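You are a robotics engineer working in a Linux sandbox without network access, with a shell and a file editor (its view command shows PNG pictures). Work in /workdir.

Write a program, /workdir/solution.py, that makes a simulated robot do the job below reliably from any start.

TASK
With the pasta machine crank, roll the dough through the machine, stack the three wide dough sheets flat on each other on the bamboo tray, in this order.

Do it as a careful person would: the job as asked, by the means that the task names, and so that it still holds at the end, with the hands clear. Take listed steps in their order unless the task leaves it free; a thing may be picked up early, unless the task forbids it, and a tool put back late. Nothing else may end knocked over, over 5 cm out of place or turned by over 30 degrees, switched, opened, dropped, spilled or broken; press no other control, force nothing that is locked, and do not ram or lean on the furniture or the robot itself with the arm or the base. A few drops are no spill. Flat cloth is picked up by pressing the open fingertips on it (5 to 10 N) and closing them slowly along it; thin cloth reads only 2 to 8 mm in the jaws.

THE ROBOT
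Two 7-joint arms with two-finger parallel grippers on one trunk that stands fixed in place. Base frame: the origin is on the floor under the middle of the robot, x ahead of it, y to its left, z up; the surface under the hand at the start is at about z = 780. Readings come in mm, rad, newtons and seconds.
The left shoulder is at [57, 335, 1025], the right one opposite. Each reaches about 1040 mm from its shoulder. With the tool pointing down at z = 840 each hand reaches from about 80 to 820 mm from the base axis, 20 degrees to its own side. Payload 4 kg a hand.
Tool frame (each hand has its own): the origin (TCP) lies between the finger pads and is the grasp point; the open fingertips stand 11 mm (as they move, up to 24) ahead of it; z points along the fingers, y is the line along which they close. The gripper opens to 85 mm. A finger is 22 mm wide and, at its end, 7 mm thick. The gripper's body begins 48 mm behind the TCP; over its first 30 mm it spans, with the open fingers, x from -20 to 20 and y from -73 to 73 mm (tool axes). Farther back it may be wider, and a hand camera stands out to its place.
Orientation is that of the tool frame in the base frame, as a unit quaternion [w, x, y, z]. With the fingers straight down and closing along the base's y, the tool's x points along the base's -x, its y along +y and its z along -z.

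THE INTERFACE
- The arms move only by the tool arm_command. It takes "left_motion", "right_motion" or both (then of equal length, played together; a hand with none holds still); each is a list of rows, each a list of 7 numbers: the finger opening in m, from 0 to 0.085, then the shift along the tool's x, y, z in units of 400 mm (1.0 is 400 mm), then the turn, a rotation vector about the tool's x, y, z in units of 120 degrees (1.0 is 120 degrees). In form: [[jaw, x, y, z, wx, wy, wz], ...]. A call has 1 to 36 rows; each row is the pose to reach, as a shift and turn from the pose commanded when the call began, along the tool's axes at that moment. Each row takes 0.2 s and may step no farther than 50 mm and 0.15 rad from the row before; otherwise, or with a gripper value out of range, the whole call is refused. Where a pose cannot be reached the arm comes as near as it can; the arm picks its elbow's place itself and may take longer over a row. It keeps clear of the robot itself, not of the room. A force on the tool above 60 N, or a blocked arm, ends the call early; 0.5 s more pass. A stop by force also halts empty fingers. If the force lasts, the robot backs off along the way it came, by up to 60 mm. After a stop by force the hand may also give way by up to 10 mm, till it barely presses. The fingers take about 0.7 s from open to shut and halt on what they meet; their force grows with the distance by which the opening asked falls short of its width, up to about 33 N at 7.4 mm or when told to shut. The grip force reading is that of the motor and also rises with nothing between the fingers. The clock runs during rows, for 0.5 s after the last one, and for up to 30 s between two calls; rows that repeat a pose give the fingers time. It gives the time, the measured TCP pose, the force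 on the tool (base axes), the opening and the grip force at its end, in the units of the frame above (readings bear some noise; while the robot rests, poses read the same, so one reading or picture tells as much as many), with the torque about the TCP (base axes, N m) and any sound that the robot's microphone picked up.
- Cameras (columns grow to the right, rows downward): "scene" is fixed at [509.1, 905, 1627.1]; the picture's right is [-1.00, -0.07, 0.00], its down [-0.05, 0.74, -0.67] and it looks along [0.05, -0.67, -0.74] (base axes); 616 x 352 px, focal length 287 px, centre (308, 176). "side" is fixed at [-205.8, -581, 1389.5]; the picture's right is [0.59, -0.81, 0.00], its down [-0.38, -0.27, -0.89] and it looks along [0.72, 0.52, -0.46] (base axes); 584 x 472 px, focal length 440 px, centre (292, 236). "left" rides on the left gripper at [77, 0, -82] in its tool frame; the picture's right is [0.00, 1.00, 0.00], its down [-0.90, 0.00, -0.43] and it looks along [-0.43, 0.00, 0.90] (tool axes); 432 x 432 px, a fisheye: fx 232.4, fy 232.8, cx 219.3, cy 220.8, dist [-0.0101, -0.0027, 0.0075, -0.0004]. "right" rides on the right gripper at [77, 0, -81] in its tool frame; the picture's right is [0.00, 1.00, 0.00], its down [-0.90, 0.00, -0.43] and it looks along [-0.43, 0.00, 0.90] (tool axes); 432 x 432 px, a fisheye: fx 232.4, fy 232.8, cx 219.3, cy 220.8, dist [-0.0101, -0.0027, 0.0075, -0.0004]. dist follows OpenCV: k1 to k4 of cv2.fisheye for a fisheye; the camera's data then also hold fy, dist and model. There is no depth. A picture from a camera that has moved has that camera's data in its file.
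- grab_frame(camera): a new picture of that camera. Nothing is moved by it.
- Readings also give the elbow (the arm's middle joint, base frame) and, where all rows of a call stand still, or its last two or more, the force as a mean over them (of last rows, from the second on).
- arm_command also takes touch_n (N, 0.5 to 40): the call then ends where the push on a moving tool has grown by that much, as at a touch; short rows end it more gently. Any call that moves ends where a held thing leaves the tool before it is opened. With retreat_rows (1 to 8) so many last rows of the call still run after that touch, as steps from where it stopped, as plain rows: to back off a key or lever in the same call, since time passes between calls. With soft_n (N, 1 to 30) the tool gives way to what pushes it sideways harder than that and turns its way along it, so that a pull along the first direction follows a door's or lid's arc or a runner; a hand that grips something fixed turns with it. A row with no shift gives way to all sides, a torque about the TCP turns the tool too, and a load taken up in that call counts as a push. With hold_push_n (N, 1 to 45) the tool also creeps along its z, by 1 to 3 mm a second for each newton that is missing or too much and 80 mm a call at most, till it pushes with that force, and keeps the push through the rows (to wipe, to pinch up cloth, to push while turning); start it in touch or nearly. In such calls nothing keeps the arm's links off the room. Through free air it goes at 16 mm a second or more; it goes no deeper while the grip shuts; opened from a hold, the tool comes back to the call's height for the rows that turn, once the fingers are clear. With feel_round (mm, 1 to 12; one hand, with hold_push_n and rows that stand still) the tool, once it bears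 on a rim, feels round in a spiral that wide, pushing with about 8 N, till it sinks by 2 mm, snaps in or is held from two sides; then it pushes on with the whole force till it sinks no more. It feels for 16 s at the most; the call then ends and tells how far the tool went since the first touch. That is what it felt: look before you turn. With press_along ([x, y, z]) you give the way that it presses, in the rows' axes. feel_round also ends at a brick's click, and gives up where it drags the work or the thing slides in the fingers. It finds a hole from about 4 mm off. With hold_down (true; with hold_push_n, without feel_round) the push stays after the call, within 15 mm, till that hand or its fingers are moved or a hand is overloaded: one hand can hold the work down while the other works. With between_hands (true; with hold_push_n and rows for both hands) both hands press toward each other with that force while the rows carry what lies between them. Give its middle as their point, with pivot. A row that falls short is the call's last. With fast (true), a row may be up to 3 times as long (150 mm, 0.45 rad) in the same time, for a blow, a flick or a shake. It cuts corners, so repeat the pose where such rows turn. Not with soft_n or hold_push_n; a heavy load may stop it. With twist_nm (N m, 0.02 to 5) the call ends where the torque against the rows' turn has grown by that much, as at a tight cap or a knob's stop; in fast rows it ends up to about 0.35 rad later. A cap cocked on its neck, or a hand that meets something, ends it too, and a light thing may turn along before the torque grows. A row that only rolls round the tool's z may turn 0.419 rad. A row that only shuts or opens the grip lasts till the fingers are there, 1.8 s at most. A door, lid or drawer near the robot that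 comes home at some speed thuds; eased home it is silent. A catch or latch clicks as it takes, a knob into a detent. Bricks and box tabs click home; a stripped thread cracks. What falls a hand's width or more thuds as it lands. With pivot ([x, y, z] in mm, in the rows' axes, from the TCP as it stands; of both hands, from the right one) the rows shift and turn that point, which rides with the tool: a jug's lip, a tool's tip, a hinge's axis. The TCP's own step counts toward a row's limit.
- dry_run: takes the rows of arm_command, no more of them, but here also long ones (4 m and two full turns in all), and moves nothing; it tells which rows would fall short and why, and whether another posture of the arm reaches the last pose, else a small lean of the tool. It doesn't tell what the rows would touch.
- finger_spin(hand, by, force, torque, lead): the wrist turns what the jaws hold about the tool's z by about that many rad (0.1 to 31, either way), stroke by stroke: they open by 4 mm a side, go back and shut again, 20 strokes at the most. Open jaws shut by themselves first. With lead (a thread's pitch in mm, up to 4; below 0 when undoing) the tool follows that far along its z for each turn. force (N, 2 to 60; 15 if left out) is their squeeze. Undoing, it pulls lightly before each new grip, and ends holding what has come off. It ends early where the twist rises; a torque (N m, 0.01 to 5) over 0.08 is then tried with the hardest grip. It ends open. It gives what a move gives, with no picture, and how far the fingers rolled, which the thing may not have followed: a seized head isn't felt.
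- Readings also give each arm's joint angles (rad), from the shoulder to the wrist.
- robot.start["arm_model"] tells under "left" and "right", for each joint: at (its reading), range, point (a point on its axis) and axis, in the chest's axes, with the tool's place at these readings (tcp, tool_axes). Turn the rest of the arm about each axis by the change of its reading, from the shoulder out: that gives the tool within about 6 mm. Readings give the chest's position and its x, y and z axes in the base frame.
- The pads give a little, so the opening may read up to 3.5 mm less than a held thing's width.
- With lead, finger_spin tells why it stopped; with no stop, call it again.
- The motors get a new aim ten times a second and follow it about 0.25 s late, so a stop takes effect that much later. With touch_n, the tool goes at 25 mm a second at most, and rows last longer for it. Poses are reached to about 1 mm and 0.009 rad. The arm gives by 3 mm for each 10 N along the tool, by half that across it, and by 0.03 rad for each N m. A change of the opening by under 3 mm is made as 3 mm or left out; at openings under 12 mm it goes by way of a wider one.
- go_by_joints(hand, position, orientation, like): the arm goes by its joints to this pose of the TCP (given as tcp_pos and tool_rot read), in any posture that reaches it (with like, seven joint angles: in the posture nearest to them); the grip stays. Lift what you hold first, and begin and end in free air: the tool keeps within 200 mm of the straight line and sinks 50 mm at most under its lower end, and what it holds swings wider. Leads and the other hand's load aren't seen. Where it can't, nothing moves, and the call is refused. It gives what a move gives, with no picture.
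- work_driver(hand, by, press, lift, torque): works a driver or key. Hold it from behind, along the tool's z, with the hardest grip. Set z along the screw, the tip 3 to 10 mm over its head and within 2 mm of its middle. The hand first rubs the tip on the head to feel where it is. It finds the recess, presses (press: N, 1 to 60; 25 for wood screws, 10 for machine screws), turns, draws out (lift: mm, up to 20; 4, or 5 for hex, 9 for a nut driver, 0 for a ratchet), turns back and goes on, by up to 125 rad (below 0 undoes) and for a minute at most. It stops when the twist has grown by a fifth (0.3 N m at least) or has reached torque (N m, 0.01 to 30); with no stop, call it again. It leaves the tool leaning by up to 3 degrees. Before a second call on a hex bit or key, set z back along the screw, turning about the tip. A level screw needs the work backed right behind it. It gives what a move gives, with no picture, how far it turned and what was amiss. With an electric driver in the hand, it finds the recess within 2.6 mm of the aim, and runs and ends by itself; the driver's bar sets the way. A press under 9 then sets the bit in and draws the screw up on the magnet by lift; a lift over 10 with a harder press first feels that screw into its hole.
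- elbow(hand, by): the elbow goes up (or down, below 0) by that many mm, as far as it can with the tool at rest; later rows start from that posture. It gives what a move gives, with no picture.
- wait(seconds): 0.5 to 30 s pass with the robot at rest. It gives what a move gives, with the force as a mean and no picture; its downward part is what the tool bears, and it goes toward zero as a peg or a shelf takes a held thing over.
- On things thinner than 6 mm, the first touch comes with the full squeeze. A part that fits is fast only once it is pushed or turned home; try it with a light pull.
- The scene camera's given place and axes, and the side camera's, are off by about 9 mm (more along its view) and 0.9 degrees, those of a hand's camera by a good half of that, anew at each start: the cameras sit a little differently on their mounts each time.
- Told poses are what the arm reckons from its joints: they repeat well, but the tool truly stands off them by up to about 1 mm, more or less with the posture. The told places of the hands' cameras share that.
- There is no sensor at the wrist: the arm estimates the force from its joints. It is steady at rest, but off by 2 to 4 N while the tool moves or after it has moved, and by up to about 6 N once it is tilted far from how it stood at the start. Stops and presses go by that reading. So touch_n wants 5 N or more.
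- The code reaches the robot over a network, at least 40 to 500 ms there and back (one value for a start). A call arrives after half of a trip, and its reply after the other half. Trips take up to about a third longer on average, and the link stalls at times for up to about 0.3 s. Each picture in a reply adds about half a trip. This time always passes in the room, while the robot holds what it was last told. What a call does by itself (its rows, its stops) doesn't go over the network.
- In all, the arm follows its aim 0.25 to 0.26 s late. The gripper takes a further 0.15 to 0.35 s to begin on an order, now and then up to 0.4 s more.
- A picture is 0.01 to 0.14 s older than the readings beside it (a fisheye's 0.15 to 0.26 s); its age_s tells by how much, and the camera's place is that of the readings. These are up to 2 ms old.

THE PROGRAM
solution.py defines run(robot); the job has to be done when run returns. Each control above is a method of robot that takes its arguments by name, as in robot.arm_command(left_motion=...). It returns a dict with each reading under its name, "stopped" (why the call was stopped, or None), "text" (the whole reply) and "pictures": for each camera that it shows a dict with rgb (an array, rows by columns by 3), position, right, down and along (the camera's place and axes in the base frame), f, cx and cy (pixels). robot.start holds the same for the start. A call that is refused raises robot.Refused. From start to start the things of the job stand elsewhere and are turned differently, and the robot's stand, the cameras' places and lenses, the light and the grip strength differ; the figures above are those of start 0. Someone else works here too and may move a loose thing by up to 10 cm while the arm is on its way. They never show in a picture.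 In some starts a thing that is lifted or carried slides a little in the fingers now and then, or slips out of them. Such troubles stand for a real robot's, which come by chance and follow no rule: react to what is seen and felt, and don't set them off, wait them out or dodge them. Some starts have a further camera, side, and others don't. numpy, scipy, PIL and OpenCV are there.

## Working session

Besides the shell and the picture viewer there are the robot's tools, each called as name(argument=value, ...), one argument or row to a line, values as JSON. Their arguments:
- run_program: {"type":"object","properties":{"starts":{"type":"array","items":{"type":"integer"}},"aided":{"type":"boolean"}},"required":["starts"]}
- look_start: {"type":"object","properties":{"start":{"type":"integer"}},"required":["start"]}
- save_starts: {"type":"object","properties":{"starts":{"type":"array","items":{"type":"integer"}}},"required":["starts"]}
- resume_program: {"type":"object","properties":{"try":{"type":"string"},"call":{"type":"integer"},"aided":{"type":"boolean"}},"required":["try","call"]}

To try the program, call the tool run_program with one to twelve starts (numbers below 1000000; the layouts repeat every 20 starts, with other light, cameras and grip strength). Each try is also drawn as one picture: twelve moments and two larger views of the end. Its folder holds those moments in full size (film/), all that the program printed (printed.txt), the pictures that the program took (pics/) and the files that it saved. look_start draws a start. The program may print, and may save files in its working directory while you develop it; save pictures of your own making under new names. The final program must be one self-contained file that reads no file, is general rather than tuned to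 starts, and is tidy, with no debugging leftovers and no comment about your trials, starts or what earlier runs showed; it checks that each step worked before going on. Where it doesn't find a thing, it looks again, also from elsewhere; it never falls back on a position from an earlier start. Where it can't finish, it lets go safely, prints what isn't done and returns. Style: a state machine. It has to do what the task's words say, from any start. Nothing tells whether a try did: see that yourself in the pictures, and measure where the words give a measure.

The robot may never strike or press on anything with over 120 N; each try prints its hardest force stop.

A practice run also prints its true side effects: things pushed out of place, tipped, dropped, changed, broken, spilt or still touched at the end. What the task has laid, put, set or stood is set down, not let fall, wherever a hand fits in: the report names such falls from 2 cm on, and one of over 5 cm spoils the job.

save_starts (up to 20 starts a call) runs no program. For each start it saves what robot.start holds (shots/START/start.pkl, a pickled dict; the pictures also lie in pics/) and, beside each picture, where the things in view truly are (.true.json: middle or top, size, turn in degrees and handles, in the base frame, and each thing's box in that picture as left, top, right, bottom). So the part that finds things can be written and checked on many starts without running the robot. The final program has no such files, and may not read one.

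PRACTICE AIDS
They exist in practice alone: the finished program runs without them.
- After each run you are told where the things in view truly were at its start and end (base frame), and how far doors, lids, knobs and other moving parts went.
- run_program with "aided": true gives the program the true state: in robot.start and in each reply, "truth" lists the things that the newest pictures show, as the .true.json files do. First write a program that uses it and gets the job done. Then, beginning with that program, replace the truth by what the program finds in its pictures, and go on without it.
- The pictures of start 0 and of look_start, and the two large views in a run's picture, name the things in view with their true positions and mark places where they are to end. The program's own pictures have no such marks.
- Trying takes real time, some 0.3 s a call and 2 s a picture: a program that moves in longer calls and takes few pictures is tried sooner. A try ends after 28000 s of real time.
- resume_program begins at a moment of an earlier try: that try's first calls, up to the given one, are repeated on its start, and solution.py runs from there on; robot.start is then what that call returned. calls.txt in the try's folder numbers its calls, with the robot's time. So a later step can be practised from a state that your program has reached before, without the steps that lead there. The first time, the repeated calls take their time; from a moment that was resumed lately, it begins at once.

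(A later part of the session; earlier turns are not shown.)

```bash
cd /workdir && sed -n 1,520p dev/main.py
```

```text
"""Crank the dough through the pasta machine, then stack the three wide sheets on the bamboo tray.

The right hand turns the crank and carries each sheet by a fold pinched up near one end. The left
hand watches the tray and pats the folds flat. Lengths are in mm, angles in degrees, forces in N.
"""
from collections import Counter, namedtuple
from itertools import chain

import cv2
import numpy as np
from scipy import ndimage
from scipy.optimize import least_squares
from scipy.spatial.transform import Rotation

X, Y, Z = np.eye(3)
CAMERA_IN = np.diag([-1.0, 1.0, -1.0])   # fingers down, hand camera on the robot's side
CAMERA_OUT = np.diag([1.0, -1.0, -1.0])  # fingers down, hand camera on the far side

# Robot
WRIST_REACH = 724     # shoulder to wrist, with the elbow still a little bent
HAND_LENGTH = 334     # wrist to fingertips
TIP_REACH = 1042      # farthest level distance of the fingertips from the shoulder
WIDE_OPEN = 85

# Table and tray
TABLE = 780
TRAY_FLOOR = TABLE + 10
CLEAR = TABLE + 180   # empty fingertips pass over everything on the table
CRUISE = TABLE + 295  # so does a hanging sheet

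# Pasta machine
CRANK_RADIUS = 83
SHAFT_HEIGHT = TABLE + 100
FEED = np.array([195, -29, 21])     # from the middle of the handle's circle: along the shaft, forward, up
OUTLET = np.array([199, 75, -95])
STROKE = 30
MOST_TURNS = 5

# Sheets
SHEET_COUNT = 3
THICKNESS = 2.5
PINCH_INSET = 42      # from the sheet's end to the middle of the open fingers
PINCH_SPAN = 58
PINCH_SHIFT = 16      # the fingers move inward while closing, so the short end is drawn in, not the body
PEEL = [(0, 15), (6, 30), (18, 50), (40, 80)]  # (along, up): lifts the fold without pulling on the sheet

Pose = namedtuple('Pose', 'tcp axes jaw')
Outline = namedtuple('Outline', 'centre axis length width area')
Sheet = namedtuple('Sheet', 'head tail axis')  # it is held near its head; the axis points to its tail
Tray = namedtuple('Tray', 'corner axes')       # the floor's near right corner, and the two edges from there


class Trouble(Exception):
    """The job cannot go on."""


# ---------------------------------------------------------------------------------------- geometry

def unit(vector):
    return vector / np.linalg.norm(vector)


def level(vector):
    return vector * [1, 1, 0]


def at_height(point, z):
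    return np.array([point[0], point[1], z])


def apart(a, b):
    return np.linalg.norm(level(a - b), axis=-1)


def turn(axis, degrees):
    return Rotation.from_rotvec(unit(axis) * np.radians(degrees)).as_matrix()


def yaw_of(direction):
    """The turn about the vertical that takes the base's y to this direction."""
    return np.degrees(np.arctan2(-direction[0], direction[1]))


def angle_between(a, b):
    return Rotation.from_matrix(a.T @ b).magnitude()


def tips_ahead(jaw):
    """How far the fingertips stand ahead of the TCP; they swing forward as they close."""
    return np.sqrt(57.5 ** 2 - (jaw / 2 - 5.5) ** 2) - 33


def by_tips(tips, axes, jaw):
    return Pose(tips - axes[:, 2] * tips_ahead(jaw), axes, jaw)


def line(start, end, step):
    """Rows from one pose to another."""
    twist = Rotation.from_matrix(start.axes.T @ end.axes).as_rotvec()
    count = int(max(np.linalg.norm(end.tcp - start.tcp) / step, np.linalg.norm(twist) / 0.13)) + 1
    return [Pose(start.tcp + part * (end.tcp - start.tcp),
                 start.axes @ Rotation.from_rotvec(part * twist).as_matrix(),
                 start.jaw + part * (end.jaw - start.jaw)) for part in np.arange(1, count + 1) / count]


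# -------------------------------------------------------------------------------------------- arms

class Kinematics:
    """The arm's model, used to choose a posture."""

    def __init__(self, start, side):
        model = start['arm_model'][side]
        chest, origin = np.array(start['chest axes']).T, np.array(start['chest position'])
        self.home = np.array(model['at'])
        self.low, self.high = np.array(model['range']).T
        self.points = np.array(model['point']) @ chest.T + origin
        self.hinges = np.array(model['axis']) @ chest.T
        self.tcp = chest @ model['tcp'] + origin
        self.axes = chest @ np.array(model['tool_axes']).T

    def forward(self, angles):
        """The TCP, the tool's axes and the elbow."""
        turns = Rotation.from_rotvec(self.hinges * (angles - self.home)[:, None]).as_matrix()
        axes, shift, joints = np.eye(3), np.zeros(3), []
        for joint_turn, point in zip(turns, self.points):
            joints.append(axes @ point + shift)
            shift = shift + axes @ (point - joint_turn @ point)
            axes = axes @ joint_turn
        return axes @ self.tcp + shift, axes @ self.axes, joints[3]

    def posture(self, pose, seed, elbow_y=None):
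        """Joint angles for the pose, near the six angles of the seed; the wrist rolls as it must."""
        def misfit(angles):
            tcp, axes, elbow = self.forward(angles)
            return np.r_[tcp - pose.tcp, 300 * Rotation.from_matrix(axes @ pose.axes.T).as_rotvec(),
                         0.3 * (angles[:6] - seed), 0 if elbow_y is None else 0.03 * (elbow[1] - elbow_y)]

        fits = [least_squares(misfit, [*seed, roll], bounds=(self.low + 0.1, self.high - 0.1), max_nfev=60)
                for roll in (-2.2, 0, 2.2)]
        return min(fits, key=lambda fit: fit.cost).x


class Arm:
    def __init__(self, robot, side):
        self.robot, self.side = robot, side
        self.shoulder = np.array([60, 330 if side == 'left' else -330, 1025.0])
        self.kinematics = Kinematics(robot.start, side)
        self.camera_offset = np.zeros(3)  # how far the camera sits off its given place, in tool axes
        self.reply = robot.start
        self.aim = self.measured

    @property
    def measured(self):
        w, x, y, z = self.reply[f'{self.side}_tool_rot']
        return Pose(np.array(self.reply[f'{self.side}_tcp_pos'], float), Rotation.from_quat([x, y, z, w]).as_matrix(),
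                    min(self.reply[f'{self.side}_grip_width'], WIDE_OPEN))

    @property
    def tips(self):
        tcp, axes, jaw = self.measured
        return tcp + axes[:, 2] * tips_ahead(jaw)

    @property
    def squeeze(self):
        return self.reply[f'{self.side}_grasp_force']

    def look(self):
        picture = dict(self.robot.grab_frame(camera=self.side)['pictures'][self.side])
        picture['position'] = picture['position'] + self.aim.axes @ self.camera_offset
        return picture

    def tilt_for(self, tips, reach=WRIST_REACH):
        """How far from the vertical the fingers must point outward to get there."""
        offset = tips - self.shoulder
        span = np.linalg.norm(offset, axis=-1)
        slack = np.arccos(np.clip((span ** 2 + HAND_LENGTH ** 2 - reach ** 2) / (2 * HAND_LENGTH * span), -1, 1))
        return np.degrees(np.maximum(0, np.arccos(-offset[..., 2] / span) - slack))

    def over(self, tips, jaw, yaw=0.0, tilt=None):
        """The pose with the fingertips there, pointing as nearly down as the reach allows."""
        tilt = self.tilt_for(tips) if tilt is None else tilt
        return by_tips(tips, turn(np.cross(tips - self.shoulder, Z), tilt) @ turn(Z, yaw) @ CAMERA_OUT, jaw)

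    def play(self, poses, **options):
        """Goes through the poses, one a row. Tells whether it came to the end."""
        for first in range(0, len(poses), 36):
            part, (tcp, axes, _) = poses[first:first + 36], self.aim
            rows = [np.r_[np.clip(pose.jaw, 0, WIDE_OPEN) / 1000, axes.T @ (pose.tcp - tcp) / 400,
                          Rotation.from_matrix(axes.T @ pose.axes).as_rotvec() / np.radians(120)].tolist()
                    for pose in part]
            self.reply = self.robot.arm_command(**{f'{self.side}_motion': rows}, **options)
            self.aim = part[-1]
            cut_short = bool(self.reply['stopped']) or 'out of reach' in self.reply['text']
            if cut_short or 'hold_push_n' in options:
                self.aim = self.measured._replace(jaw=self.aim.jaw)
            if cut_short:
                return False
        return True

    def attempt(self, *poses, step=35, **options):
        """Goes in straight lines from pose to pose. Tells whether it came to the end."""
        return self.play([row for start, end in zip((self.aim,) + poses, poses) for row in line(start, end, step)],
                         **options)

    def move(self, *poses, step=35):
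        if not self.attempt(*poses, step=step):
            raise Trouble(f"the {self.side} arm was held up ({self.reply['stopped'] or 'out of reach'})")

    def jaws(self, opening):
        self.play([self.aim._replace(jaw=opening)])

    def swing(self, pose, elbow_y=None):
        """Goes to the pose by its joints, with the elbow up, or leaning inward to elbow_y."""
        if elbow_y is None:
            offset = pose.tcp - self.shoulder
            seed = [np.arctan2(offset[1], offset[0]) * self.kinematics.hinges[0, 2], 0.5, 0, 1.3, 0, 1.3]
        else:
            seed = [0.4, 0.5, 1.1, 1.4, -0.4, 1.5]
        x, y, z, w = Rotation.from_matrix(pose.axes).as_quat().tolist()
        self.reply = self.robot.go_by_joints(hand=self.side, position=pose.tcp.tolist(), orientation=[w, x, y, z],
                                             like=self.kinematics.posture(pose, seed, elbow_y).tolist())
        if self.reply['stopped']:
            self.aim = self.measured
            raise Trouble(f"the {self.side} arm was held up ({self.reply['stopped']})")
        self.aim = pose._replace(jaw=self.aim.jaw)

    def glide(self, yaw, stations, fast=False):
        """Moves without jerks through stations of (fingertips, yaw, mm a row), beginning at the given yaw."""
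        knots = np.array([[*self.tips, yaw]] + [[*tips, station_yaw] for tips, station_yaw, _ in stations])
        lengths = np.linalg.norm(np.diff(knots[:, :3], axis=0), axis=1)
        times = np.r_[0, np.cumsum(lengths / [speed for _, _, speed in stations])]
        step_limit, turn_limit, tilt_rate = (147, 0.435, 11.5) if fast else (49, 0.145, 5.7)
        while True:
            fine = np.arange(-2.9, times[-1] + 3.9, 0.1)
            path = np.array([np.interp(fine, times, column) for column in knots.T]).T
            path = ndimage.gaussian_filter1d(path, 13, axis=0, mode='nearest')[10::10]
            path[-1] = knots[-1]
            rows = np.arange(len(path))
            tilts = (self.tilt_for(path[:, :3]) - tilt_rate * abs(rows[:, None] - rows)).max(axis=1)
            poses = [self.over(point[:3], self.aim.jaw, point[3], tilt) for point, tilt in zip(path, tilts)]
            if all(np.linalg.norm(a.tcp - b.tcp) < step_limit and angle_between(a.axes, b.axes) < turn_limit
                   for a, b in zip(poses, poses[1:])):
                return self.play(line(self.aim, poses[0], 35) + poses[1:], **({'fast': True} if fast else {}))
            times *= 1.05


# ------------------------------------------------------------------------------------------ vision

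def project(picture, points):
    """The column and row at which points of the base frame appear."""
    local = (points - picture['position']) @ np.array([picture['right'], picture['down'], picture['along']]).T
    if picture.get('model') == 'fisheye':
        radius = np.hypot(local[..., 0], local[..., 1]) + 1e-9
        angle = np.arctan2(radius, local[..., 2])
        scale = angle * np.polyval([*picture['dist'][::-1], 1], angle ** 2) / radius
    else:
        scale = 1 / np.maximum(local[..., 2], 1)
    return np.stack([picture['cx'] + picture['f'] * scale * local[..., 0],
                     picture['cy'] + picture.get('fy', picture['f']) * scale * local[..., 1]], axis=-1)


class Plan:
    """A picture redrawn as seen from above, on a level square about a point."""

    def __init__(self, picture, centre, half, cell=1.0):
        steps = np.arange(-half, half, cell)
        self.cell = cell
        self.points = centre + steps[:, None, None] * X + steps[None, :, None] * Y
        pixels = project(picture, self.points).astype(np.float32)
        self.rgb = cv2.remap(np.asarray(picture['rgb'], np.float32), pixels, None, cv2.INTER_LINEAR)

    def colours(self, blur=1.0):
        return np.moveaxis(cv2.GaussianBlur(self.rgb, (0, 0), blur / self.cell), -1, 0)

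    def morph(self, image, operation, size):
        width = int(size / self.cell) // 2 * 2 + 1
        disc = cv2.getStructuringElement(cv2.MORPH_ELLIPSE, (width, width))
        return cv2.morphologyEx(image.astype(np.uint8), operation, disc)

    def patches(self, mask, least_area):
        """The points of each connected patch, largest first."""
        count, labels, stats, _ = cv2.connectedComponentsWithStats(mask.astype(np.uint8))
        found = [self.points[labels == label] for label in range(1, count)
                 if stats[label, cv2.CC_STAT_AREA] * self.cell ** 2 >= least_area]
        return sorted(found, key=len, reverse=True)

    def outline(self, patch):
        """The rectangle that has the patch's moments."""
        spread, axes = np.linalg.eigh(np.cov(patch[:, :2].T))
        width, length = np.sqrt(12 * np.maximum(spread, 0))
        return Outline(patch.mean(axis=0), np.r_[axes[:, 1], 0], length, width, len(patch) * self.cell ** 2)


def orange_things(plan):
    red, green, blue = plan.colours()
    mask = (red > 70) & (blue < 0.4 * red) & (green > 0.36 * red) & (green < 0.92 * red)
    patches = plan.patches(plan.morph(mask, cv2.MORPH_CLOSE, 11), 400)
    return [shape for shape in map(plan.outline, patches) if shape.area < 8000]


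def find_handle(picture, near):
    rods = [shape for shape in orange_things(Plan(picture, near, 170)) if shape.length > 1.6 * shape.width]
    return min(rods, key=lambda shape: apart(shape.centre, near), default=None)


def triangulate(sightings):
    """From sightings of (camera place, tool axes, a point on the ray): the thing's place and the camera's offset."""
    terms, targets = [], []
    for place, axes, point in sightings:
        ray = unit(point - place)
        across = np.eye(3) - np.outer(ray, ray)
        terms.append(np.hstack([across, -across @ axes[:, :2]]))
        targets.append(across @ place)
    answer = np.linalg.lstsq(np.vstack(terms), np.concatenate(targets), rcond=None)[0]
    return answer[:3], np.r_[answer[3:], 0]


def dough_on_table(plan):
    """Dough is warmer in colour than the mat, its glare and the flour, both in light and in shade."""
    red, green, blue = plan.colours()
    warmth = (red - blue) / (red + blue + 20)
    pale = plan.morph((green > 120) & (red > 0.82 * green) & (red < 1.14 * green), cv2.MORPH_ERODE, 7) > 0
    sample = np.sort(warmth[pale & (warmth < 0.3)])[-int(2500 / plan.cell ** 2):]
    if not len(sample):
        return np.zeros_like(pale)
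    return (warmth > np.median(sample) - 0.07) & (green > 0.85 * red) & (red > 0.45 * green) & (green > 55)


def dough_piece_at(picture, place):
    plan = Plan(picture, place, 110)
    patches = plan.patches(plan.morph(dough_on_table(plan), cv2.MORPH_OPEN, 15), 1000)
    return any(apart(shape.centre, place) < 35 and shape.length < 105 for shape in map(plan.outline, patches))


def find_sheets(plan, toward):
    """The wide sheets that lie on the table, each with its tail pointing more or less that way."""
    red = plan.colours()[0]
    mask = dough_on_table(plan)
    grooves, _ = ndimage.label(red < 0.88 * plan.morph(red, cv2.MORPH_CLOSE, 9), np.ones((3, 3)))
    for label, box in enumerate(ndimage.find_objects(grooves), 1):
        if max(grooves[box].shape) > 20:
            mask[box] &= grooves[box] != label
    depth = ndimage.distance_transform_edt(mask)
    cores, count = ndimage.label(depth > 14)
    distance, nearest = ndimage.distance_transform_edt(cores == 0, return_indices=True)
    owner = np.where(mask & (distance < 21), cores[tuple(nearest)], 0)
    sheets = []
    for patch in (plan.points[owner == label] for label in range(1, count + 1)):
        shape = plan.outline(patch)
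        if 110 < shape.length < 250 and 38 < shape.width < 85 and shape.area > 0.8 * shape.length * shape.width:
            axis = shape.axis * np.sign(shape.axis @ toward)
            offsets = patch - shape.centre
            spine = offsets[abs(offsets @ np.cross(Z, axis)) < 10] @ axis
            head, tail = (at_height(shape.centre + end * axis, TABLE) for end in (spine.min(), spine.max()))
            sheets.append(Sheet(head, tail, axis))
    return sheets


def spot_tray(picture):
    """The middle of the largest stretch of light brown weave within reach."""
    plan = Plan(picture, np.array([600, 100, TRAY_FLOOR]), 900, 8.0)
    red, green, blue = plan.colours(8)
    weave = (red > 1.12 * green) & (green > 0.6 * red) & (abs(plan.points[..., 0] - 600) < 420)
    score = ndimage.uniform_filter(weave * green, int(280 / plan.cell))
    return plan.points.reshape(-1, 3)[score.argmax()] if score.max() > 35 else None


def find_tray(picture, near):
    plan = Plan(picture, at_height(near, TRAY_FLOOR), 400, 2.0)
    red, green, _ = plan.colours(3)
    redness = (red - green) / (red + green + 20)
    lit = (apart(plan.points, near) < 130) & (redness > 0.03) & (red > 80)
    if lit.sum() < 1000:
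        return None
    mask = plan.morph(redness > np.median(redness[lit]) - 0.065, cv2.MORPH_OPEN, 10)
    for patch in plan.patches(mask, 35000):
        _, sides, angle = cv2.minAreaRect(patch[:, :2].astype(np.float32))
        if apart(patch, near).min() < 60 and 220 < min(sides) and max(sides) < 470:
            axes = turn(Z, (angle + 45) % 90 - 45)
            return Tray(axes @ np.percentile(patch @ axes, 0.5, axis=0), axes)
    return None


def measure_stack(picture, head, axis):
    """The length of the pile that begins there and the width of its middle part."""
    middle = head + 75 * axis
    plan = Plan(picture, middle, 160)
    red, green, _ = plan.colours()
    mask = plan.morph((green > 0.92 * red) & (green > 125), cv2.MORPH_OPEN, 33)
    for patch in plan.patches(mask, 3000):
        if apart(patch, middle).min() < 5:
            along, across = (patch - middle) @ axis, (patch - middle) @ np.cross(Z, axis)
            return np.ptp(along), np.ptp(across[abs(along) < 35])
    return 0, 0


def lifted_area(empty, laid, raised, tips):
    """How much pale dough has come up with the fingers over what was bare background while they were down."""
    empty, laid, raised = (Plan(picture, tips, 60).colours(2) for picture in (empty, laid, raised))
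    bare = abs(laid - empty).max(axis=0) < 25
    pale = (raised[1] > 0.92 * raised[0]) & (raised[1] > np.maximum(130, laid[1] + 45))
    return int(ndimage.binary_opening(bare & pale, iterations=2).sum())


# ----------------------------------------------------------------------------------- state machine

class Job:
    """Each state is a method that returns the next state, or None at the end."""

    def __init__(self, robot):
        self.robot = robot
        self.left, self.right = Arm(robot, 'left'), Arm(robot, 'right')
        self.setbacks = Counter()
        self.faults = []
        self.hub = None        # the middle of the handle's circle
        self.machine = None    # its axes: along the shaft, forward, up
        self.spoke = None      # from the hub to the handle
        self.turns = 0
        self.rolled = False
        self.tray = None
        self.spot = None       # where the held end of a sheet goes on the tray
        self.way = None        # from there along the stack
        self.empty_view = None
        self.sheet = None
        self.fold = None       # where the sheet in work has been pinched up
        self.stacked = 0

    def run(self):
        state = self.find_crank
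        try:
            while state:
                state = state()
        except (Trouble, self.robot.Refused) as trouble:
            self.faults.append(str(trouble))
            self.let_go()
        self.report()

    def again(self, state, problem, limit=3):
        self.setbacks[problem, self.stacked] += 1
        if self.setbacks[problem, self.stacked] > limit:
            raise Trouble(problem)
        return state

    def room_views(self):
        for camera in ('scene', 'side'):
            if camera in self.robot.start['pictures']:
                yield self.robot.grab_frame(camera=camera)['pictures'][camera]

    # Rolling

    def handle_leads(self):
        """Places at which to look for the handle: orange things in any view, then along the table's front."""
        front = np.array([450, -200, SHAFT_HEIGHT - 30.0])
        for picture in chain([self.right.look()], self.room_views()):
            for shape in orange_things(Plan(picture, front, 550, 2.0)):
                if 200 < shape.centre[0] < 700:
                    yield shape.centre
        for y in (-200, 0, 200):
            yield front + y * Y

    def sight_handle(self, near):
        """Views from two places and two sides of the hand give the handle and calibrate the hand's camera."""
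        arm, above = self.right, at_height(near, SHAFT_HEIGHT + CRANK_RADIUS + 45)
        arm.swing(Pose(above + 50 * Y, CAMERA_IN, WIDE_OPEN), elbow_y=near[1] + 240)
        free_roll = -140 * np.sign(arm.reply['right_joint angles'][6])
        sightings, directions = [], []
        for offset, roll in ((50, 0), (-50, 0), (-50, free_roll), (50, free_roll)):
            pose = Pose(above + offset * Y, turn(Z, roll) @ CAMERA_IN, WIDE_OPEN)
            arm.move(pose, pose)
            picture = arm.look()
            rod = find_handle(picture, near)
            if rod is None:
                return None
            sightings.append((picture['position'], pose.axes, rod.centre))
            directions.append(rod.axis * np.sign(rod.axis[0]))
        handle, offset = triangulate(sightings)
        if abs(handle[2] - SHAFT_HEIGHT) > CRANK_RADIUS + 15 or np.linalg.norm(offset) > 20:
            return None
        arm.camera_offset = offset
        return handle, unit(np.mean(directions, axis=0))

    def view_machine(self, hub):
        pose = Pose(hub + self.machine @ [170, 60, 150], self.machine @ CAMERA_IN, WIDE_OPEN)
        self.right.move(pose, pose)
        return self.right.look()

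    def find_crank(self):
        for near in self.handle_leads():
            sighting = self.sight_handle(near)
            if sighting is None:
                continue
            handle, shaft = sighting
            if self.hub is None:
                self.machine = np.column_stack([shaft, np.cross(Z, shaft), Z])
                aside = np.sqrt(max(CRANK_RADIUS ** 2 - (handle[2] - SHAFT_HEIGHT) ** 2, 0))
                hubs = [at_height(handle + side * aside * self.machine[:, 1], SHAFT_HEIGHT) for side in (-1, 1)]
                self.hub = next((hub for hub in hubs
                                 if dough_piece_at(self.view_machine(hub), hub + self.machine @ FEED)), None)
            if self.hub is not None:
                shaft = self.machine[:, 0]
                self.spoke = CRANK_RADIUS * unit(handle - self.hub - (handle - self.hub) @ shaft * shaft)
                return self.turn_crank
        raise Trouble('the pasta machine with its dough was not found')

    def turn_crank(self):
        """One whole turn. The hand rolls with the handle for a stroke, then opens a little and rolls back."""
        arm, shaft = self.right, self.machine[:, 0]
        upright = self.machine @ CAMERA_IN
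        leaning = turn(shaft, -18) @ upright

        def on_handle(angle, jaw, roll=0.0, back=0.0):
            axes = turn(shaft, roll) @ leaning
            return Pose(self.hub + turn(shaft, angle + roll) @ self.spoke - back * axes[:, 2], axes, jaw)

        def above(pose):
            return Pose(at_height(pose.tcp, SHAFT_HEIGHT + 150), upright, pose.jaw)

        arm.swing(above(on_handle(0, 50)), elbow_y=self.hub[1] + 330)
        arm.move(on_handle(0, 50, back=70))
        turned = 0
```

```bash
cd /workdir && sed -n 520,767p dev/main.py
```

```text
        turned = 0
        going = arm.attempt(on_handle(0, 44), step=15)
        while going and turned < 360:
            going = (arm.play([on_handle(turned, 12, roll) for roll in np.linspace(0, STROKE, 6)])
                     and 16 < arm.measured.jaw < 30)
            if going:
                outward = unit(arm.aim.tcp - self.hub)
                self.hub = self.hub + 0.6 * ((arm.measured.tcp - arm.aim.tcp) @ outward) * outward
                turned += STROKE
                going = arm.attempt(arm.aim._replace(jaw=34), on_handle(turned, 34))
        arm.jaws(50)
        clear = arm.aim._replace(tcp=arm.aim.tcp - 60 * arm.aim.axes[:, 2])
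        arm.move(clear, above(clear))
        if not going:
            return self.again(self.find_crank, 'the crank could not be turned')
        self.turns += 1
        return self.check_rolled

    def check_rolled(self):
        """The dough has left the feed and lies at the outlet; a second turn frees its tail from the rollers."""
        if self.turns >= 2:
            picture = self.view_machine(self.hub)
            waiting, out = (dough_piece_at(picture, self.hub + self.machine @ place) for place in (FEED, OUTLET))
            self.rolled = out and not waiting
        return self.find_tray if self.rolled or self.turns == MOST_TURNS else self.turn_crank

    # Stacking

    def tray_leads(self):
        if self.tray:
            yield self.tray.corner + self.tray.axes @ [190, 175, 0]
        for picture in self.room_views():
            if (middle := spot_tray(picture)) is not None:
                yield middle
        for y in (450, 250, 650):
            yield np.array([650, y, TRAY_FLOOR])

    def choose_spot(self, tray):
        """The stack lies in the corner nearest to the right arm and points away from its shoulder."""
        self.tray = tray
        inset = np.clip(TIP_REACH - 190 - apart(tray.corner, self.right.shoulder), 80, 110)
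        self.spot = tray.corner + inset * tray.axes @ unit(X + Y)
        self.way = unit(level(self.spot - self.right.shoulder))

    def find_tray(self):
        for near in self.tray_leads():
            self.left.swing(self.left.over(at_height(near - [90, 45, 0], TABLE + 250), WIDE_OPEN))
            if tray := find_tray(self.left.look(), near):
                self.choose_spot(tray)
                return self.watch_tray
        raise Trouble('the bamboo tray was not found')

    def watch_tray(self):
        """The left hand stands aside, looking at the place of the stack."""
        self.left.move(by_tips(self.spot + [-70, 250, 190], turn(X, -32) @ CAMERA_OUT, WIDE_OPEN))
        return self.find_sheet

    def sheet_leads(self):
        """Places from which to look for sheets: beside the last one, then between the machine and the tray."""
        if self.sheet:
            yield (self.sheet.head + self.sheet.tail) / 2
        for x in (680, 500):
            for y in np.arange(self.hub[1] + 220, self.tray.corner[1], 180):
                yield np.array([x, y, TABLE])

    def sheets_about(self, near, toward):
        """Looks for sheets, leaving out the machine, the rolled dough and the tray."""
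        plan = Plan(self.right.look(), at_height(near, TABLE + THICKNESS), 260)
        plan.rgb[((plan.points - self.hub) @ self.machine[:, 1] < OUTLET[1])
                 | (apart(plan.points, self.hub + self.machine @ OUTLET) < 70)
                 | ((plan.points - self.tray.corner) @ self.tray.axes > -45).all(axis=-1)] = 0
        return find_sheets(plan, toward)

    def find_sheet(self):
        arm = self.right
        for near in self.sheet_leads():
            pose = arm.over(at_height(near, CLEAR), WIDE_OPEN)
            if angle_between(arm.aim.axes, pose.axes) > 2:
                arm.swing(arm.over(at_height(near, CLEAR + 70), WIDE_OPEN))
            arm.move(pose, pose)
            if sheets := self.sheets_about(near, self.way):
                sheet = min(sheets, key=lambda sheet: apart(sheet.tail, arm.shoulder))
                if self.sheet is None or apart(sheet.tail, self.sheet.tail) > 20:
                    self.fold = None
                if self.fold is None:
                    self.sheet = sheet
                    return self.aim_pinch
                return self.pinch
        raise Trouble('no further sheet was found')

    def aim_pinch(self):
        """A close look from straight above the end that is to be pinched."""
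        arm, (head, tail, axis) = self.right, self.sheet
        pose = arm.over(head + 50 * axis - 40 * np.cross(axis, Z) + 120 * Z, WIDE_OPEN, yaw_of(axis))
        arm.move(pose, pose)
        for sheet in self.sheets_about((head + tail) / 2, axis):
            if apart(sheet.head, head) < 25:
                self.sheet = sheet
                return self.pinch
        return self.again(self.find_sheet, 'a sheet could not be made out from close by')

    def pinch(self):
        """Presses the open fingertips on the sheet and closes them slowly, so that a fold rises between them."""
        arm, (head, _, axis) = self.right, self.sheet
        span, shift = (PINCH_SPAN, PINCH_SHIFT) if self.fold is None else (26, 0)
        self.fold = head + (PINCH_INSET + PINCH_SHIFT) * axis
        axes = arm.over(self.fold, span, yaw_of(axis), arm.tilt_for(self.fold + 8 * Z, WRIST_REACH + 7)).axes
        corner_drop = abs(axes[2, :2]) @ [11, 7]

        def fingers(jaw, height):
            return by_tips(self.fold - shift * (jaw - 8) / (span - 8) * axis + (height + corner_drop) * Z, axes, jaw)

        hover = arm.over(self.fold - shift * axis + 45 * Z, span, yaw_of(axis))
        arm.move(hover, hover)
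        arm.move(fingers(span, 7), step=20)
        arm.attempt(fingers(span, -6), step=2, touch_n=5)
        height = arm.measured.tcp[2] - fingers(span, 0).tcp[2]
        arm.play([fingers(jaw, height) for jaw in np.linspace(span, 8, int((span - 8) / 3.3) + 1)[1:]],
                 hold_push_n=6, press_along=(-axes[2]).tolist())
        arm.play([fingers(8, 3.5)] * 2)
        return self.grip

    def grip(self):
        """Tightens in steps: a loose grip drops the sheet, and a hard one makes it cling to the fingers."""
        arm = self.right
        for gap in (5.2, 3.6, 3.3, 3.0, 2.8, 2.6):
            arm.jaws(gap + 6.5)
            arm.jaws(gap)
            if arm.measured.jaw < 4.3 and arm.squeeze > 2:
                break
        return self.confirm_tray

    def confirm_tray(self):
        """A last look before the sheet is lifted, as the tray may have been moved."""
        self.empty_view = self.left.look()
        return self.lift

    def lift(self):
        arm, axis, yaw = self.right, self.sheet.axis, yaw_of(self.sheet.axis)
        peel = [(self.fold + along * axis + up * Z, yaw, 18) for along, up in PEEL]
        if arm.glide(yaw, peel) and arm.squeeze > 0.55:
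            return self.carry
        arm.glide(yaw, [station for station in peel[:0:-1] if station[0][2] < arm.tips[2]]
                  + [(self.fold + 3 * axis + 24 * Z, yaw, 18)])
        arm.jaws(26)
        arm.move(arm.over(self.fold + 70 * Z, 26, yaw), step=15)
        return self.again(self.find_sheet, 'a sheet could not be picked up', limit=4)

    def carry(self):
        """Peels the sheet off, carries it hanging and lets its tail trail onto the stack, all in one go:
        dough stretches for as long as it hangs."""
        arm, axis = self.right, self.sheet.axis
        first, last = yaw_of(axis), yaw_of(self.way)
        hang = apart(self.sheet.tail, self.fold) + 4
        farthest = min(TIP_REACH - apart(self.spot, arm.shoulder), hang + 45)
        airborne = self.fold + (hang - 42) * axis + hang * Z
        arrival = self.on_stack(farthest, hang + 30)
        course = unit(level(arrival - airborne))
        stations = [(airborne, first, 42),
                    (at_height(airborne + 125 * course, CRUISE), 0.7 * first + 0.3 * last, 70),
                    (at_height(arrival - 270 * course, CRUISE), 0.2 * first + 0.8 * last, 70),
                    (arrival, last, 56),
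                    (self.on_stack(farthest - 10, hang + 18), last, 12),
                    (self.on_stack(hang - 55, hang - 25), last, 22),
                    (self.on_stack(*PEEL[-1]), last, 18)]
        if arm.glide(first, stations, fast=True):
            return self.lay
        arm.jaws(WIDE_OPEN)
        arm.move(arm.over(at_height(arm.tips, max(arm.tips[2], CLEAR)), WIDE_OPEN, first))
        self.fold = None
        return self.again(self.find_sheet, 'a sheet slipped out on the way', limit=2)

    def on_stack(self, along, up, across=0.0):
        return self.spot + along * self.way + across * np.cross(Z, self.way) + (up + self.stacked * THICKNESS) * Z

    def lay(self):
        """The more the hand is tilted, the farther it draws back first, so that the short end is not tucked under."""
        arm, yaw = self.right, yaw_of(self.way)
        extra, pile = 0.45 * arm.tilt_for(self.spot), 2 * self.stacked
        curve = [(18 - 0.3 * extra, 52), (5 - 0.9 * extra, 34), (1 - extra, 26 + pile),
                 (-1 - 0.45 * extra, 16 + pile), (-2, 9 + pile)]
        arm.glide(yaw, [(self.on_stack(along, up), yaw, 16 if up > 33 else 5) for along, up in curve])
        return self.release

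    def release(self):
        arm, yaw = self.right, yaw_of(self.way)
        arm.jaws(22)
        laid_view = self.left.look()
        arm.move(arm.over(self.on_stack(-16, 35), 22, yaw), arm.over(self.on_stack(-16, 55), 22, yaw), step=10)
        if lifted_area(self.empty_view, laid_view, self.left.look(), arm.tips) > 150:
            return self.again(self.free_fingers, 'a sheet clings to the fingers')
        back = arm.shoulder + 520 * self.way
        arm.move(arm.over(self.on_stack(-40, 130), 40, yaw), arm.over(at_height(back, CLEAR + 40), WIDE_OPEN, yaw),
                 arm.over(at_height(self.fold - 60 * X, CLEAR), WIDE_OPEN))
        return self.flatten

    def free_fingers(self):
        """Sets the clinging dough down again and slides the fingertips apart on it."""
        arm, yaw = self.right, yaw_of(self.way)
        arm.move(arm.over(self.on_stack(-2, 18), 22, yaw), step=10)
        arm.attempt(arm.over(self.on_stack(-2, -8), 22, yaw), step=2, touch_n=5)
        arm.jaws(45)
        return self.release

    def flatten(self):
        """The left fingertips, turned across the sheet, pat the fold down from its ends to its middle."""
        arm, yaw = self.left, yaw_of(self.way) + 90
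        crest, low = -3 - 0.2 * self.right.tilt_for(self.spot), 4.5 + self.stacked
        arm.move(arm.over(self.on_stack(crest, 120), 50, yaw), arm.over(self.on_stack(crest, 40), 50, yaw))
        for jaw in (50, 14):
            raised, down = (arm.over(self.on_stack(crest, up), jaw, yaw) for up in (34, low))
            arm.move(raised, raised, raised, down, down, raised, step=6)
        return self.check_stack

    def check_stack(self):
        arm = self.left
        pose = arm.over(self.on_stack(60, 130, 15), WIDE_OPEN, yaw_of(self.way))
        arm.move(arm.aim._replace(tcp=arm.aim.tcp + 30 * Z), pose, pose)
        length, width = measure_stack(arm.look(), self.on_stack(0, THICKNESS), self.way)
        self.stacked, self.fold = self.stacked + 1, None
        if not (130 < length < 250 and width < 85):
            self.faults.append(f'sheet {self.stacked} does not lie flat and in line on the stack')
        return self.watch_tray if self.stacked < SHEET_COUNT else self.stand_clear

    # Ending

    def stand_clear(self):
        self.left.move(self.left.over(at_height(self.spot + [-100, 150, 0], CRUISE), WIDE_OPEN))

    def let_go(self):
        for arm in (self.right, self.left):
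            try:
                arm.jaws(max(arm.measured.jaw, 40))
                rise = max(0, CLEAR + 60 - arm.tips[2])
                arm.attempt(arm.aim._replace(tcp=arm.aim.tcp + rise * Z), step=15)
            except self.robot.Refused as refusal:
                self.faults.append(str(refusal))

    def report(self):
        if not self.rolled:
            self.faults.append('the dough was not seen to come through the machine')
        if self.stacked < SHEET_COUNT:
            self.faults.append(f'only {self.stacked} of {SHEET_COUNT} sheets are stacked')
        print('Not done: ' + '; '.join(self.faults) if self.faults else 'The dough is rolled and the sheets are stacked.')


def run(robot):
    Job(robot).run()
```

```bash
cd /workdir && cat dev/wrap.py dev/skip.py dev/e19.py dev/p.sh dev/cam.py dev/m.py; cat /tmp/t.py
```

```text
# ---- dev logging
import time, traceback
np.set_printoptions(precision=1, suppress=True, linewidth=200)
class Spy:
    def __init__(s, robot): s._r = robot; s.truth = robot.start.get('truth'); s.t = robot.start['time']; s.n = 0
    def __getattr__(s, k):
        a = getattr(s._r, k)
        if k in ('start', 'Refused'): return a
        def f(**kw):
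            r = a(**kw); s.n += 1
            if r.get('truth'): s.truth = r['truth']
            s.t = r.get('time', s.t)
            if r.get('stopped') and 'touch_n' not in kw: print('<<', r['stopped'][11:17], r['stopped'].split(':')[-1][:32], end='>> ')
            if k == 'grab_frame': print(f"#{s.n}{kw['camera'][0]}", end=' ')
            return r
        return f
    def things(s, name): return [t for t in ((s.truth if isinstance(s.truth, list) else s.truth['things']) if s.truth else []) if t['name'] == name]
_jaws = Arm.jaws
def jaws(s, w):
    _jaws(s, w)
    if w < 8: print(f'[{w}]{s.measured.jaw}/{s.squeeze}', end=' ')
Arm.jaws = jaws
def _tap(name, fmt):
    f = globals()[name]
    def g(*a):
        r = f(*a); print(fmt(r), end=' '); return r
    globals()[name] = g
_tap('lifted_area', lambda r: f'lifted{r}'); _tap('measure_stack', lambda r: f'stack{np.array(r).astype(int)}'); _tap('dough_piece_at', lambda r: f'piece{int(r)}')
def run(robot):
    robot = Spy(robot); j = Job(robot); T0 = time.time()
    if 'SETUP' in globals(): SETUP(j)
    def wrap(name):
        f = getattr(j, name)
        def g():
            r = f(); a = j.right
            if name == 'find_crank': print('hub', j.hub, 'spoke', j.spoke, 'yaw', round(yaw_of(j.machine[:, 1]), 1), 'cam', a.camera_offset)
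            if name == 'turn_crank': print('hub', j.hub, [c['now'] for c in robot.things('pasta machine crank')], f't{robot.t} wall{time.time()-T0:.0f}')
            if name == 'find_tray':
                for t in robot.things('bamboo tray'): print('tray err', (j.tray.corner - t['centre'] - turn(Z, t['yaw'] + 90) @ [-210, -175, 0])[:2], end=' ')
                print('tilt', int(a.tilt_for(j.spot)))
            if name in ('pinch', 'lift', 'carry', 'lay'): print(f'{name} {a.measured.jaw}/{a.squeeze}', end=' ')
            if name in ('release', 'check_stack'):
                S = [k for k in robot.things('dough sheet') if k['centre'][1] > 100]
                if S:
                    s = max(S, key=lambda k: k['centre'][2]); print(f"{name[:3]} top{s['top_z']-790:.0f}", np.sort((np.array(s['corners']) - j.spot) @ j.way).astype(int), end=' ')
                if name == 'check_stack': print(f't{robot.t} wall{time.time()-T0:.0f}')
            return r
        setattr(j, name, g)
    for name in 'find_crank turn_crank find_tray pinch lift carry lay release check_stack'.split(): wrap(name)
    try: j.run()
    except Exception: tb = traceback.format_exc(); print(tb[-700:]); print(" " * 2500); print(tb[-80:])
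    else: print(' ' * 2500)

def SETUP(j):
    def skip(): j.rolled = True; return j.find_tray
    j.turn_crank = skip

def run(robot):
    try: run_(robot)
    except Exception: print(traceback.format_exc()[-600:])
    print(' ' * 2500)
def run_(robot):
    robot = Spy(robot); j = Job(robot); a = j.right; Arm.jaws = _jaws
    n = int(robot.start['left_tcp_pos'][1]) % 6
    xs = sorted(t['centre'][0] for t in robot.things('dough sheet')); a.swing(a.over(np.array([600, -330, 1000.]), 85))
    wg = lambda: f'{a.measured.jaw}/{a.squeeze}'
    def pure(*gaps):
        for g in gaps: a.jaws(g + 6.5); a.jaws(g); print(f'[{g}]{wg()}', end=' ')
    def moving(*pairs):
        p = a.aim
        for wide, g in pairs:
            a.play([Pose(p.tcp + Z, p.axes, wide)] * 2); a.play([Pose(p.tcp - .5 * Z, p.axes, g)]); a.reply = robot.wait(seconds=.5); print(f'({g}){wg()}', end=' ')
    for sgn in (1, -1):
        for i in range(3):
            S = lambda: min(robot.things('dough sheet'), key=lambda t: abs(t['centre'][0] - xs[i]))
            c = np.array(S()['corners']); c = c[np.argsort(sgn * c[:, 1])]; ax = sgn * Y
            head = at_height(c[:2].mean(0) - 5 * ax, 780); j.sheet = Sheet(head, head + 190 * ax, ax); j.fold = None
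            globals()['yaw_of'] = lambda d: 0.0
            j.pinch(); v = n % 6; n += 1; print(f'\nV{v} {wg()}', end=' ')
            if v == 0: pure(5.2)
            if v == 1: pure(5.2); a.aim = a.aim._replace(jaw=4.0)
            if v == 2: moving((12, 5.8), (10, 4.8))
            if v == 3: pure(6.6, 5.6, 4.6)
            if v == 4: pure(6.0, 4.6, 3.6, 2.8)
            if v == 5: moving((12, 5.8), (10, 4.8)); a.aim = a.aim._replace(jaw=3.6)
            peel = [(j.fold + k * ax + z * Z, 0, 18) for k, z in PEEL]
            ok = a.glide(0, peel); print('|', wg(), end=' ')
            for k in range(5):
                if not ok or S()['top_z'] < 840: ok = False; print('LOST', end=' '); break
                p = a.aim; ok = a.play([p._replace(tcp=p.tcp + d * Z) for d in (2, 3, 2, 0)]); print(wg(), end=' ')
            a.glide(0, peel[2:0:-1] + ([(j.fold + 9 * Z, 0, 18)] if ok else []))
            a.jaws(24); a.move(a.over(j.fold + 55 * Z, 24), step=12)
            if S()['top_z'] > 822: print('STUCK'); return
#!/bin/bash
grep -v "^ *$" runs/$1/printed.txt | sed 's/  */ /g; s/\[ /[/g; s/, /,/g' | cut -c1-${2:-200}
import json, numpy as np, cv2
def load(f):
    c = json.load(open(f[:-4] + '.json')); c['rgb'] = cv2.imread(f)[..., ::-1].copy(); return c
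def project(c, P):
    Q = (np.asarray(P, float) - c['position']) @ np.array([c['right'], c['down'], c['along']]).T
    if c.get('dist') is not None:
        r = np.hypot(Q[..., 0], Q[..., 1]) + 1e-9; th = np.arctan2(r, Q[..., 2]); k = c['dist']; s = th * (1 + k[0]*th**2 + k[1]*th**4 + k[2]*th**6 + k[3]*th**8) / r
    else: s = 1 / Q[..., 2]
    return np.stack([c['cx'] + c['f'] * s * Q[..., 0], c['cy'] + c.get('fy', c['f']) * s * Q[..., 1]], -1)
def ortho(c, x0, x1, y0, y1, z, s=1.0):
    x, y = np.meshgrid(np.arange(x1, x0, -s), np.arange(y1, y0, -s), indexing='ij')
    uv = project(c, np.stack([x, y, 0 * x + z], -1)).astype('f4')
    return cv2.remap(c['rgb'], uv[..., 0], uv[..., 1], cv2.INTER_LINEAR)
def grid(ims, cols, out):
    h = max(i.shape[0] for i in ims); w = max(i.shape[1] for i in ims); M = np.zeros((-(-len(ims) // cols) * h, cols * w, 3), np.uint8)
    for k, i in enumerate(ims): M[k//cols*h:k//cols*h+i.shape[0], k%cols*w:k%cols*w+i.shape[1]] = i
    cv2.imwrite(out, M[..., ::-1])
#!/usr/bin/env python3
import sys,glob,numpy as np,cv2,os
# usage: m.py out cols scale [crop=x0,y0,x1,y1] files...
out,cols,sc=sys.argv[1],int(sys.argv[2]),float(sys.argv[3]); fs=sys.argv[4:]; crop=None
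if fs[0].startswith('crop='): crop=list(map(int,fs[0][5:].split(','))); fs=fs[1:]
ims=[]
for f in fs:
    a=cv2.imread(f)
    if crop: a=a[crop[1]:crop[3],crop[0]:crop[2]]
    a=cv2.resize(a,None,fx=sc,fy=sc,interpolation=cv2.INTER_CUBIC if sc>1 else cv2.INTER_AREA)
    cv2.putText(a,(f.split('/')[1][:3]+':' if f.startswith('runs') else '')+os.path.basename(f)[:-4],(3,12),0,0.4,(255,255,255),1); ims.append(a)
h=max(i.shape[0] for i in ims); w=max(i.shape[1] for i in ims)
rows=(len(ims)+cols-1)//cols; M=np.zeros((rows*h,cols*w,3),np.uint8)
for k,i in enumerate(ims): M[k//cols*h:k//cols*h+i.shape[0],k%cols*w:k%cols*w+i.shape[1]]=i
cv2.imwrite(out,M)
import sys,glob,json,os,pickle,time; sys.path.insert(0,'dev')
from cam import load
from main import *
np.set_printoptions(precision=0,suppress=True)
DY=lambda n:{3:50,7:50,8:50,10:50,9:100,5:-100,18:-100}.get(n%20,0)
def truth(n,name): return [t for t in json.load(open(f'shots/{n%20}/pics/000_scene.true.json'))['things'] if t['name']==name]
print('spot',[ (spot_tray(load(f'shots/{i}/pics/000_scene.png'))-truth(i,'bamboo tray')[0]['centre'])[:2].astype(int).tolist() for i in range(20)])
o=[]
for i in range(20):
    H=np.array([343,-431+DY(i),848.]); c=load(f'shots/{i}/pics/000_right.png'); r=find_handle(c,H)
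    leads=[s for s in orange_things(Plan(c,np.array([450,-200,850.]),550,2.)) if 200<s.centre[0]<700]
    o.append((len(leads),int(apart(leads[0].centre,H)),round(float(np.degrees(np.arctan(r.axis[1]/r.axis[0]))),1),int(r.length),int(r.width),dough_piece_at(c,np.array([532,-547+DY(i),901.])),dough_piece_at(c,np.array([541,-443+DY(i),785.]))))
print(str(o).replace('True','T').replace('False','F').replace(' ',''))
c=load('runs/005_start5/pics/077_right.png'); print(dough_piece_at(c,np.array([532,-647,901.])),dough_piece_at(c,np.array([541,-543,785.])))
for s in (20,23,27,29,35,38):
    L=sorted(glob.glob(f'runs/020_start{s}/pics/*_left.png')); R=sorted(glob.glob(f'runs/020_start{s}/pics/*_right.png'))
    t=truth(s,'bamboo tray')[0]; T=turn(Z,t['yaw']+90); C=np.array(t['centre']); corner=at_height(C+T@[-210,-175,0],790)
    for f in L[1:3]:
        k=find_tray(load(f),C); print(s,k and ((k.corner-corner)[:2],round(yaw_of(k.axes[:,1])-t['yaw']-90,1)),end=' ')
    goal=corner+T@[70,74,0]; d=unit(level(goal-[60,-330,0]))
    print([lifted_area(load(L[2]),load(L[2]),load(f),goal-20*d+55*Z) for f in L[4:5]],[np.array(measure_stack(load(f),goal+3*Z,d)).astype(int).tolist() for f in L[6::4]])
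    for f in R[1:3]+R[4::2]:
        t0=time.time(); sh=find_sheets(load(f),np.array([700,-285+DY(s),780.]),Y)
        print('   ',[(int(k.head[0]),int(k.head[1]-DY(s)),int(apart(k.head,k.tail)),round(float(yaw_of(k.axis)))) for k in sh],end='')
    print(round(time.time()-t0,2))
```

View /workdir/start0/pics/000_scene.png

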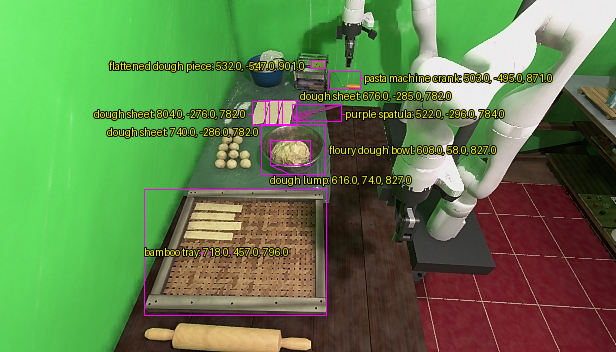

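```bash
cd /workdir && bash dev/p.sh 024_start58 400; ls runs/024_start58/pics | grep png | tr '\n' ' '; for s in 40 41 42 44 49 52; do bash dev/p.sh 025_start$s 300 | grep -E "^V[145]"; done
```

```text
#1r #4r #6r #8r #10r #12r piece1 hub [338.6 -606.1 880. ] spoke [2.8 76.7 -31.5] yaw -2.1 cam [-1.3 -6.5 0. ]
hub [338.6 -606.1 880. ] [-0.0] t29.3 wall55
#13s #15l tray err [-8.9 9.4] tilt 7
#19r #21r pinch 5.6/1.3 [5.2]2.0/19.1 #29l lift 25.9/0.1 #35r #37r #39r pinch 5.6/1.7 [5.2]3.2/6.4 #47l << stopped in row 7 (right hand): the held thing left the tool; the comma>> lift 25.9/0.0 #53r pinch 5.2/1.1 [5.2]3.6/4.7 #61l lift 3.2/4.2 carry 4.3/0.2 lay 4.3/0.2 #66l #68l lifted0 rel top27 [-31 -17 166 177] #74l stack[191 55] che top13 [-33 -18 166 177] t145.9 wall497
#77r #79r #81r #83r #85r #87r #89r #91r #93r #95r #97r #99r #101r #103r #105r #107r #109r #111r #113r #115r #117r #119r #121r #123r #125r Not done: a sheet could not be made out from close by; only 1 of 3 sheets are stacked
000_left.png 000_right.png 000_scene.png 000_side.png 001_right.png 005_right.png 007_right.png 010_right.png 012_right.png 015_right.png 016_scene.png 019_left.png 024_right.png 026_right.png 036_left.png 044_right.png 046_right.png 048_right.png 058_left.png 066_right.png 076_left.png 082_left.png 085_left.png 093_left.png 096_right.png 098_right.png 101_right.png 103_right.png 105_right.png 108_right.png 110_right.png 112_right.png 115_right.png 117_right.png 119_right.png 121_right.png 124_right.png 126_right.png 128_right.png 130_right.png 133_right.png 135_right.png 137_right.png 139_right.png 142_right.png 144_right.png 146_right.png 148_right.png 151_right.png V4 5.6/0.3 [6.0]3.6/3.1 [4.6]4.1/2.4 [3.6]3.6/0.2 [2.8]2.7/1.2 | 2.7/1.6 2.7/1.6 2.7/1.7 2.7/1.2 2.7/1.7 2.7/1.6 
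V5 6.8/1.3 (5.8)4.1/3.3 (4.8)3.2/5.5 | 3.2/2.9 3.2/2.7 3.2/2.7 3.2/2.6 3.2/2.7 3.2/2.9 
V1 5.3/1.0 [5.2]3.6/4.9 | 3.6/1.8 3.6/1.6 3.6/2.3 3.6/1.7 3.6/1.8 3.6/2.1 
V4 5.8/0.8 [6.0]3.8/3.5 [4.6]3.2/5.1 [3.6]2.9/7.5 [2.8]1.9/11.0 | 1.9/9.9 1.9/10.1 1.9/9.8 1.9/10.5 1.9/10.2 1.9/10.6 
V5 6.1/1.5 (5.8)3.5/5.5 (4.8)4.5/2.0 | 3.8/0.8 3.8/0.8 3.8/0.8 3.8/0.5 3.8/0.9 3.8/0.7 
V1 6.1/0.9 [5.2]3.2/4.7 | 4.8/0.3 4.8/0.5 4.8/0.5 4.8/0.5 4.8/0.6 4.8/0.5 
V1 4.8/1.7 [5.2]3.6/4.9 | 3.6/1.4 3.6/1.6 3.6/1.4 3.6/1.6 3.6/1.4 3.6/1.5 
V4 5.2/1.8 [6.0]3.6/4.7 [4.6]3.2/6.0 [3.6]2.8/7.4 [2.8]2.4/9.7 | 2.0/9.3 2.0/9.0 2.0/9.8 2.0/8.9 2.0/9.5 2.0/9.2 
V5 6.4/1.2 (5.8)4.0/2.7 (4.8)3.6/2.7 | 3.6/2.3 3.6/2.1 3.6/2.2 3.6/2.1 3.6/1.7 3.6/1.6 
V1 4.4/1.6 [5.2]3.7/2.8 | 3.7/1.8 3.7/2.0 3.7/1.8 3.7/1.7 3.7/1.8 3.7/1.3 
V4 5.5/1.5 [6.0]6.0/1.8 [4.6]2.8/9.0 [3.6]2.8/6.4 [2.8]2.3/10.1 | 2.3/9.4 2.1/9.5 2.1/8.8 2.1/8.9 2.1/9.0 2.1/9.2 
V5 5.5/1.6 (5.8)3.9/3.8 (4.8)4.4/2.3 | 3.9/1.0 3.9/0.7 3.9/1.3 3.9/1.0 3.9/0.9 3.9/1.2 
V4 7.3/1.3 [6.0]4.8/2.0 [4.6]3.3/4.8 [3.6]2.9/6.4 [2.8]2.4/8.3 | 2.0/7.8 2.0/8.0 2.0/7.9 2.0/7.7 2.0/7.5 2.0/8.4 
V5 6.4/1.2 (5.8)3.5/2.9 (4.8)4.0/2.7 | 3.3/1.4 3.3/1.5 3.3/1.9 3.3/1.5 3.3/1.6 3.3/1.6 
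V4 7.3/0.7 [6.0]5.7/1.2 [4.6]4.3/2.5 [3.6]3.5/2.6 [2.8]3.2/3.5 | 2.7/2.9 2.7/2.8 2.7/3.0 2.7/3.1 2.7/3.1 2.7/2.7 
V5 6.8/1.2 (5.8)5.9/0.5 (4.8)4.3/2.5 | 4.1/1.4 4.1/1.6 4.1/1.9 4.1/1.0 4.1/0.6 4.1/1.5 
V1 7.3/1.4 [5.2]5.1/1.7 | 4.3/0.8 4.3/0.9 4.3/0.6 4.3/0.9 4.3/0.6 4.3/0.6 
```

```bash
cd /workdir && python3 dev/m.py /tmp/a.png 3 1.0 runs/024_start58/pics/{024,026,044,046,048,066}_right.png
```

```text
(no output)
```

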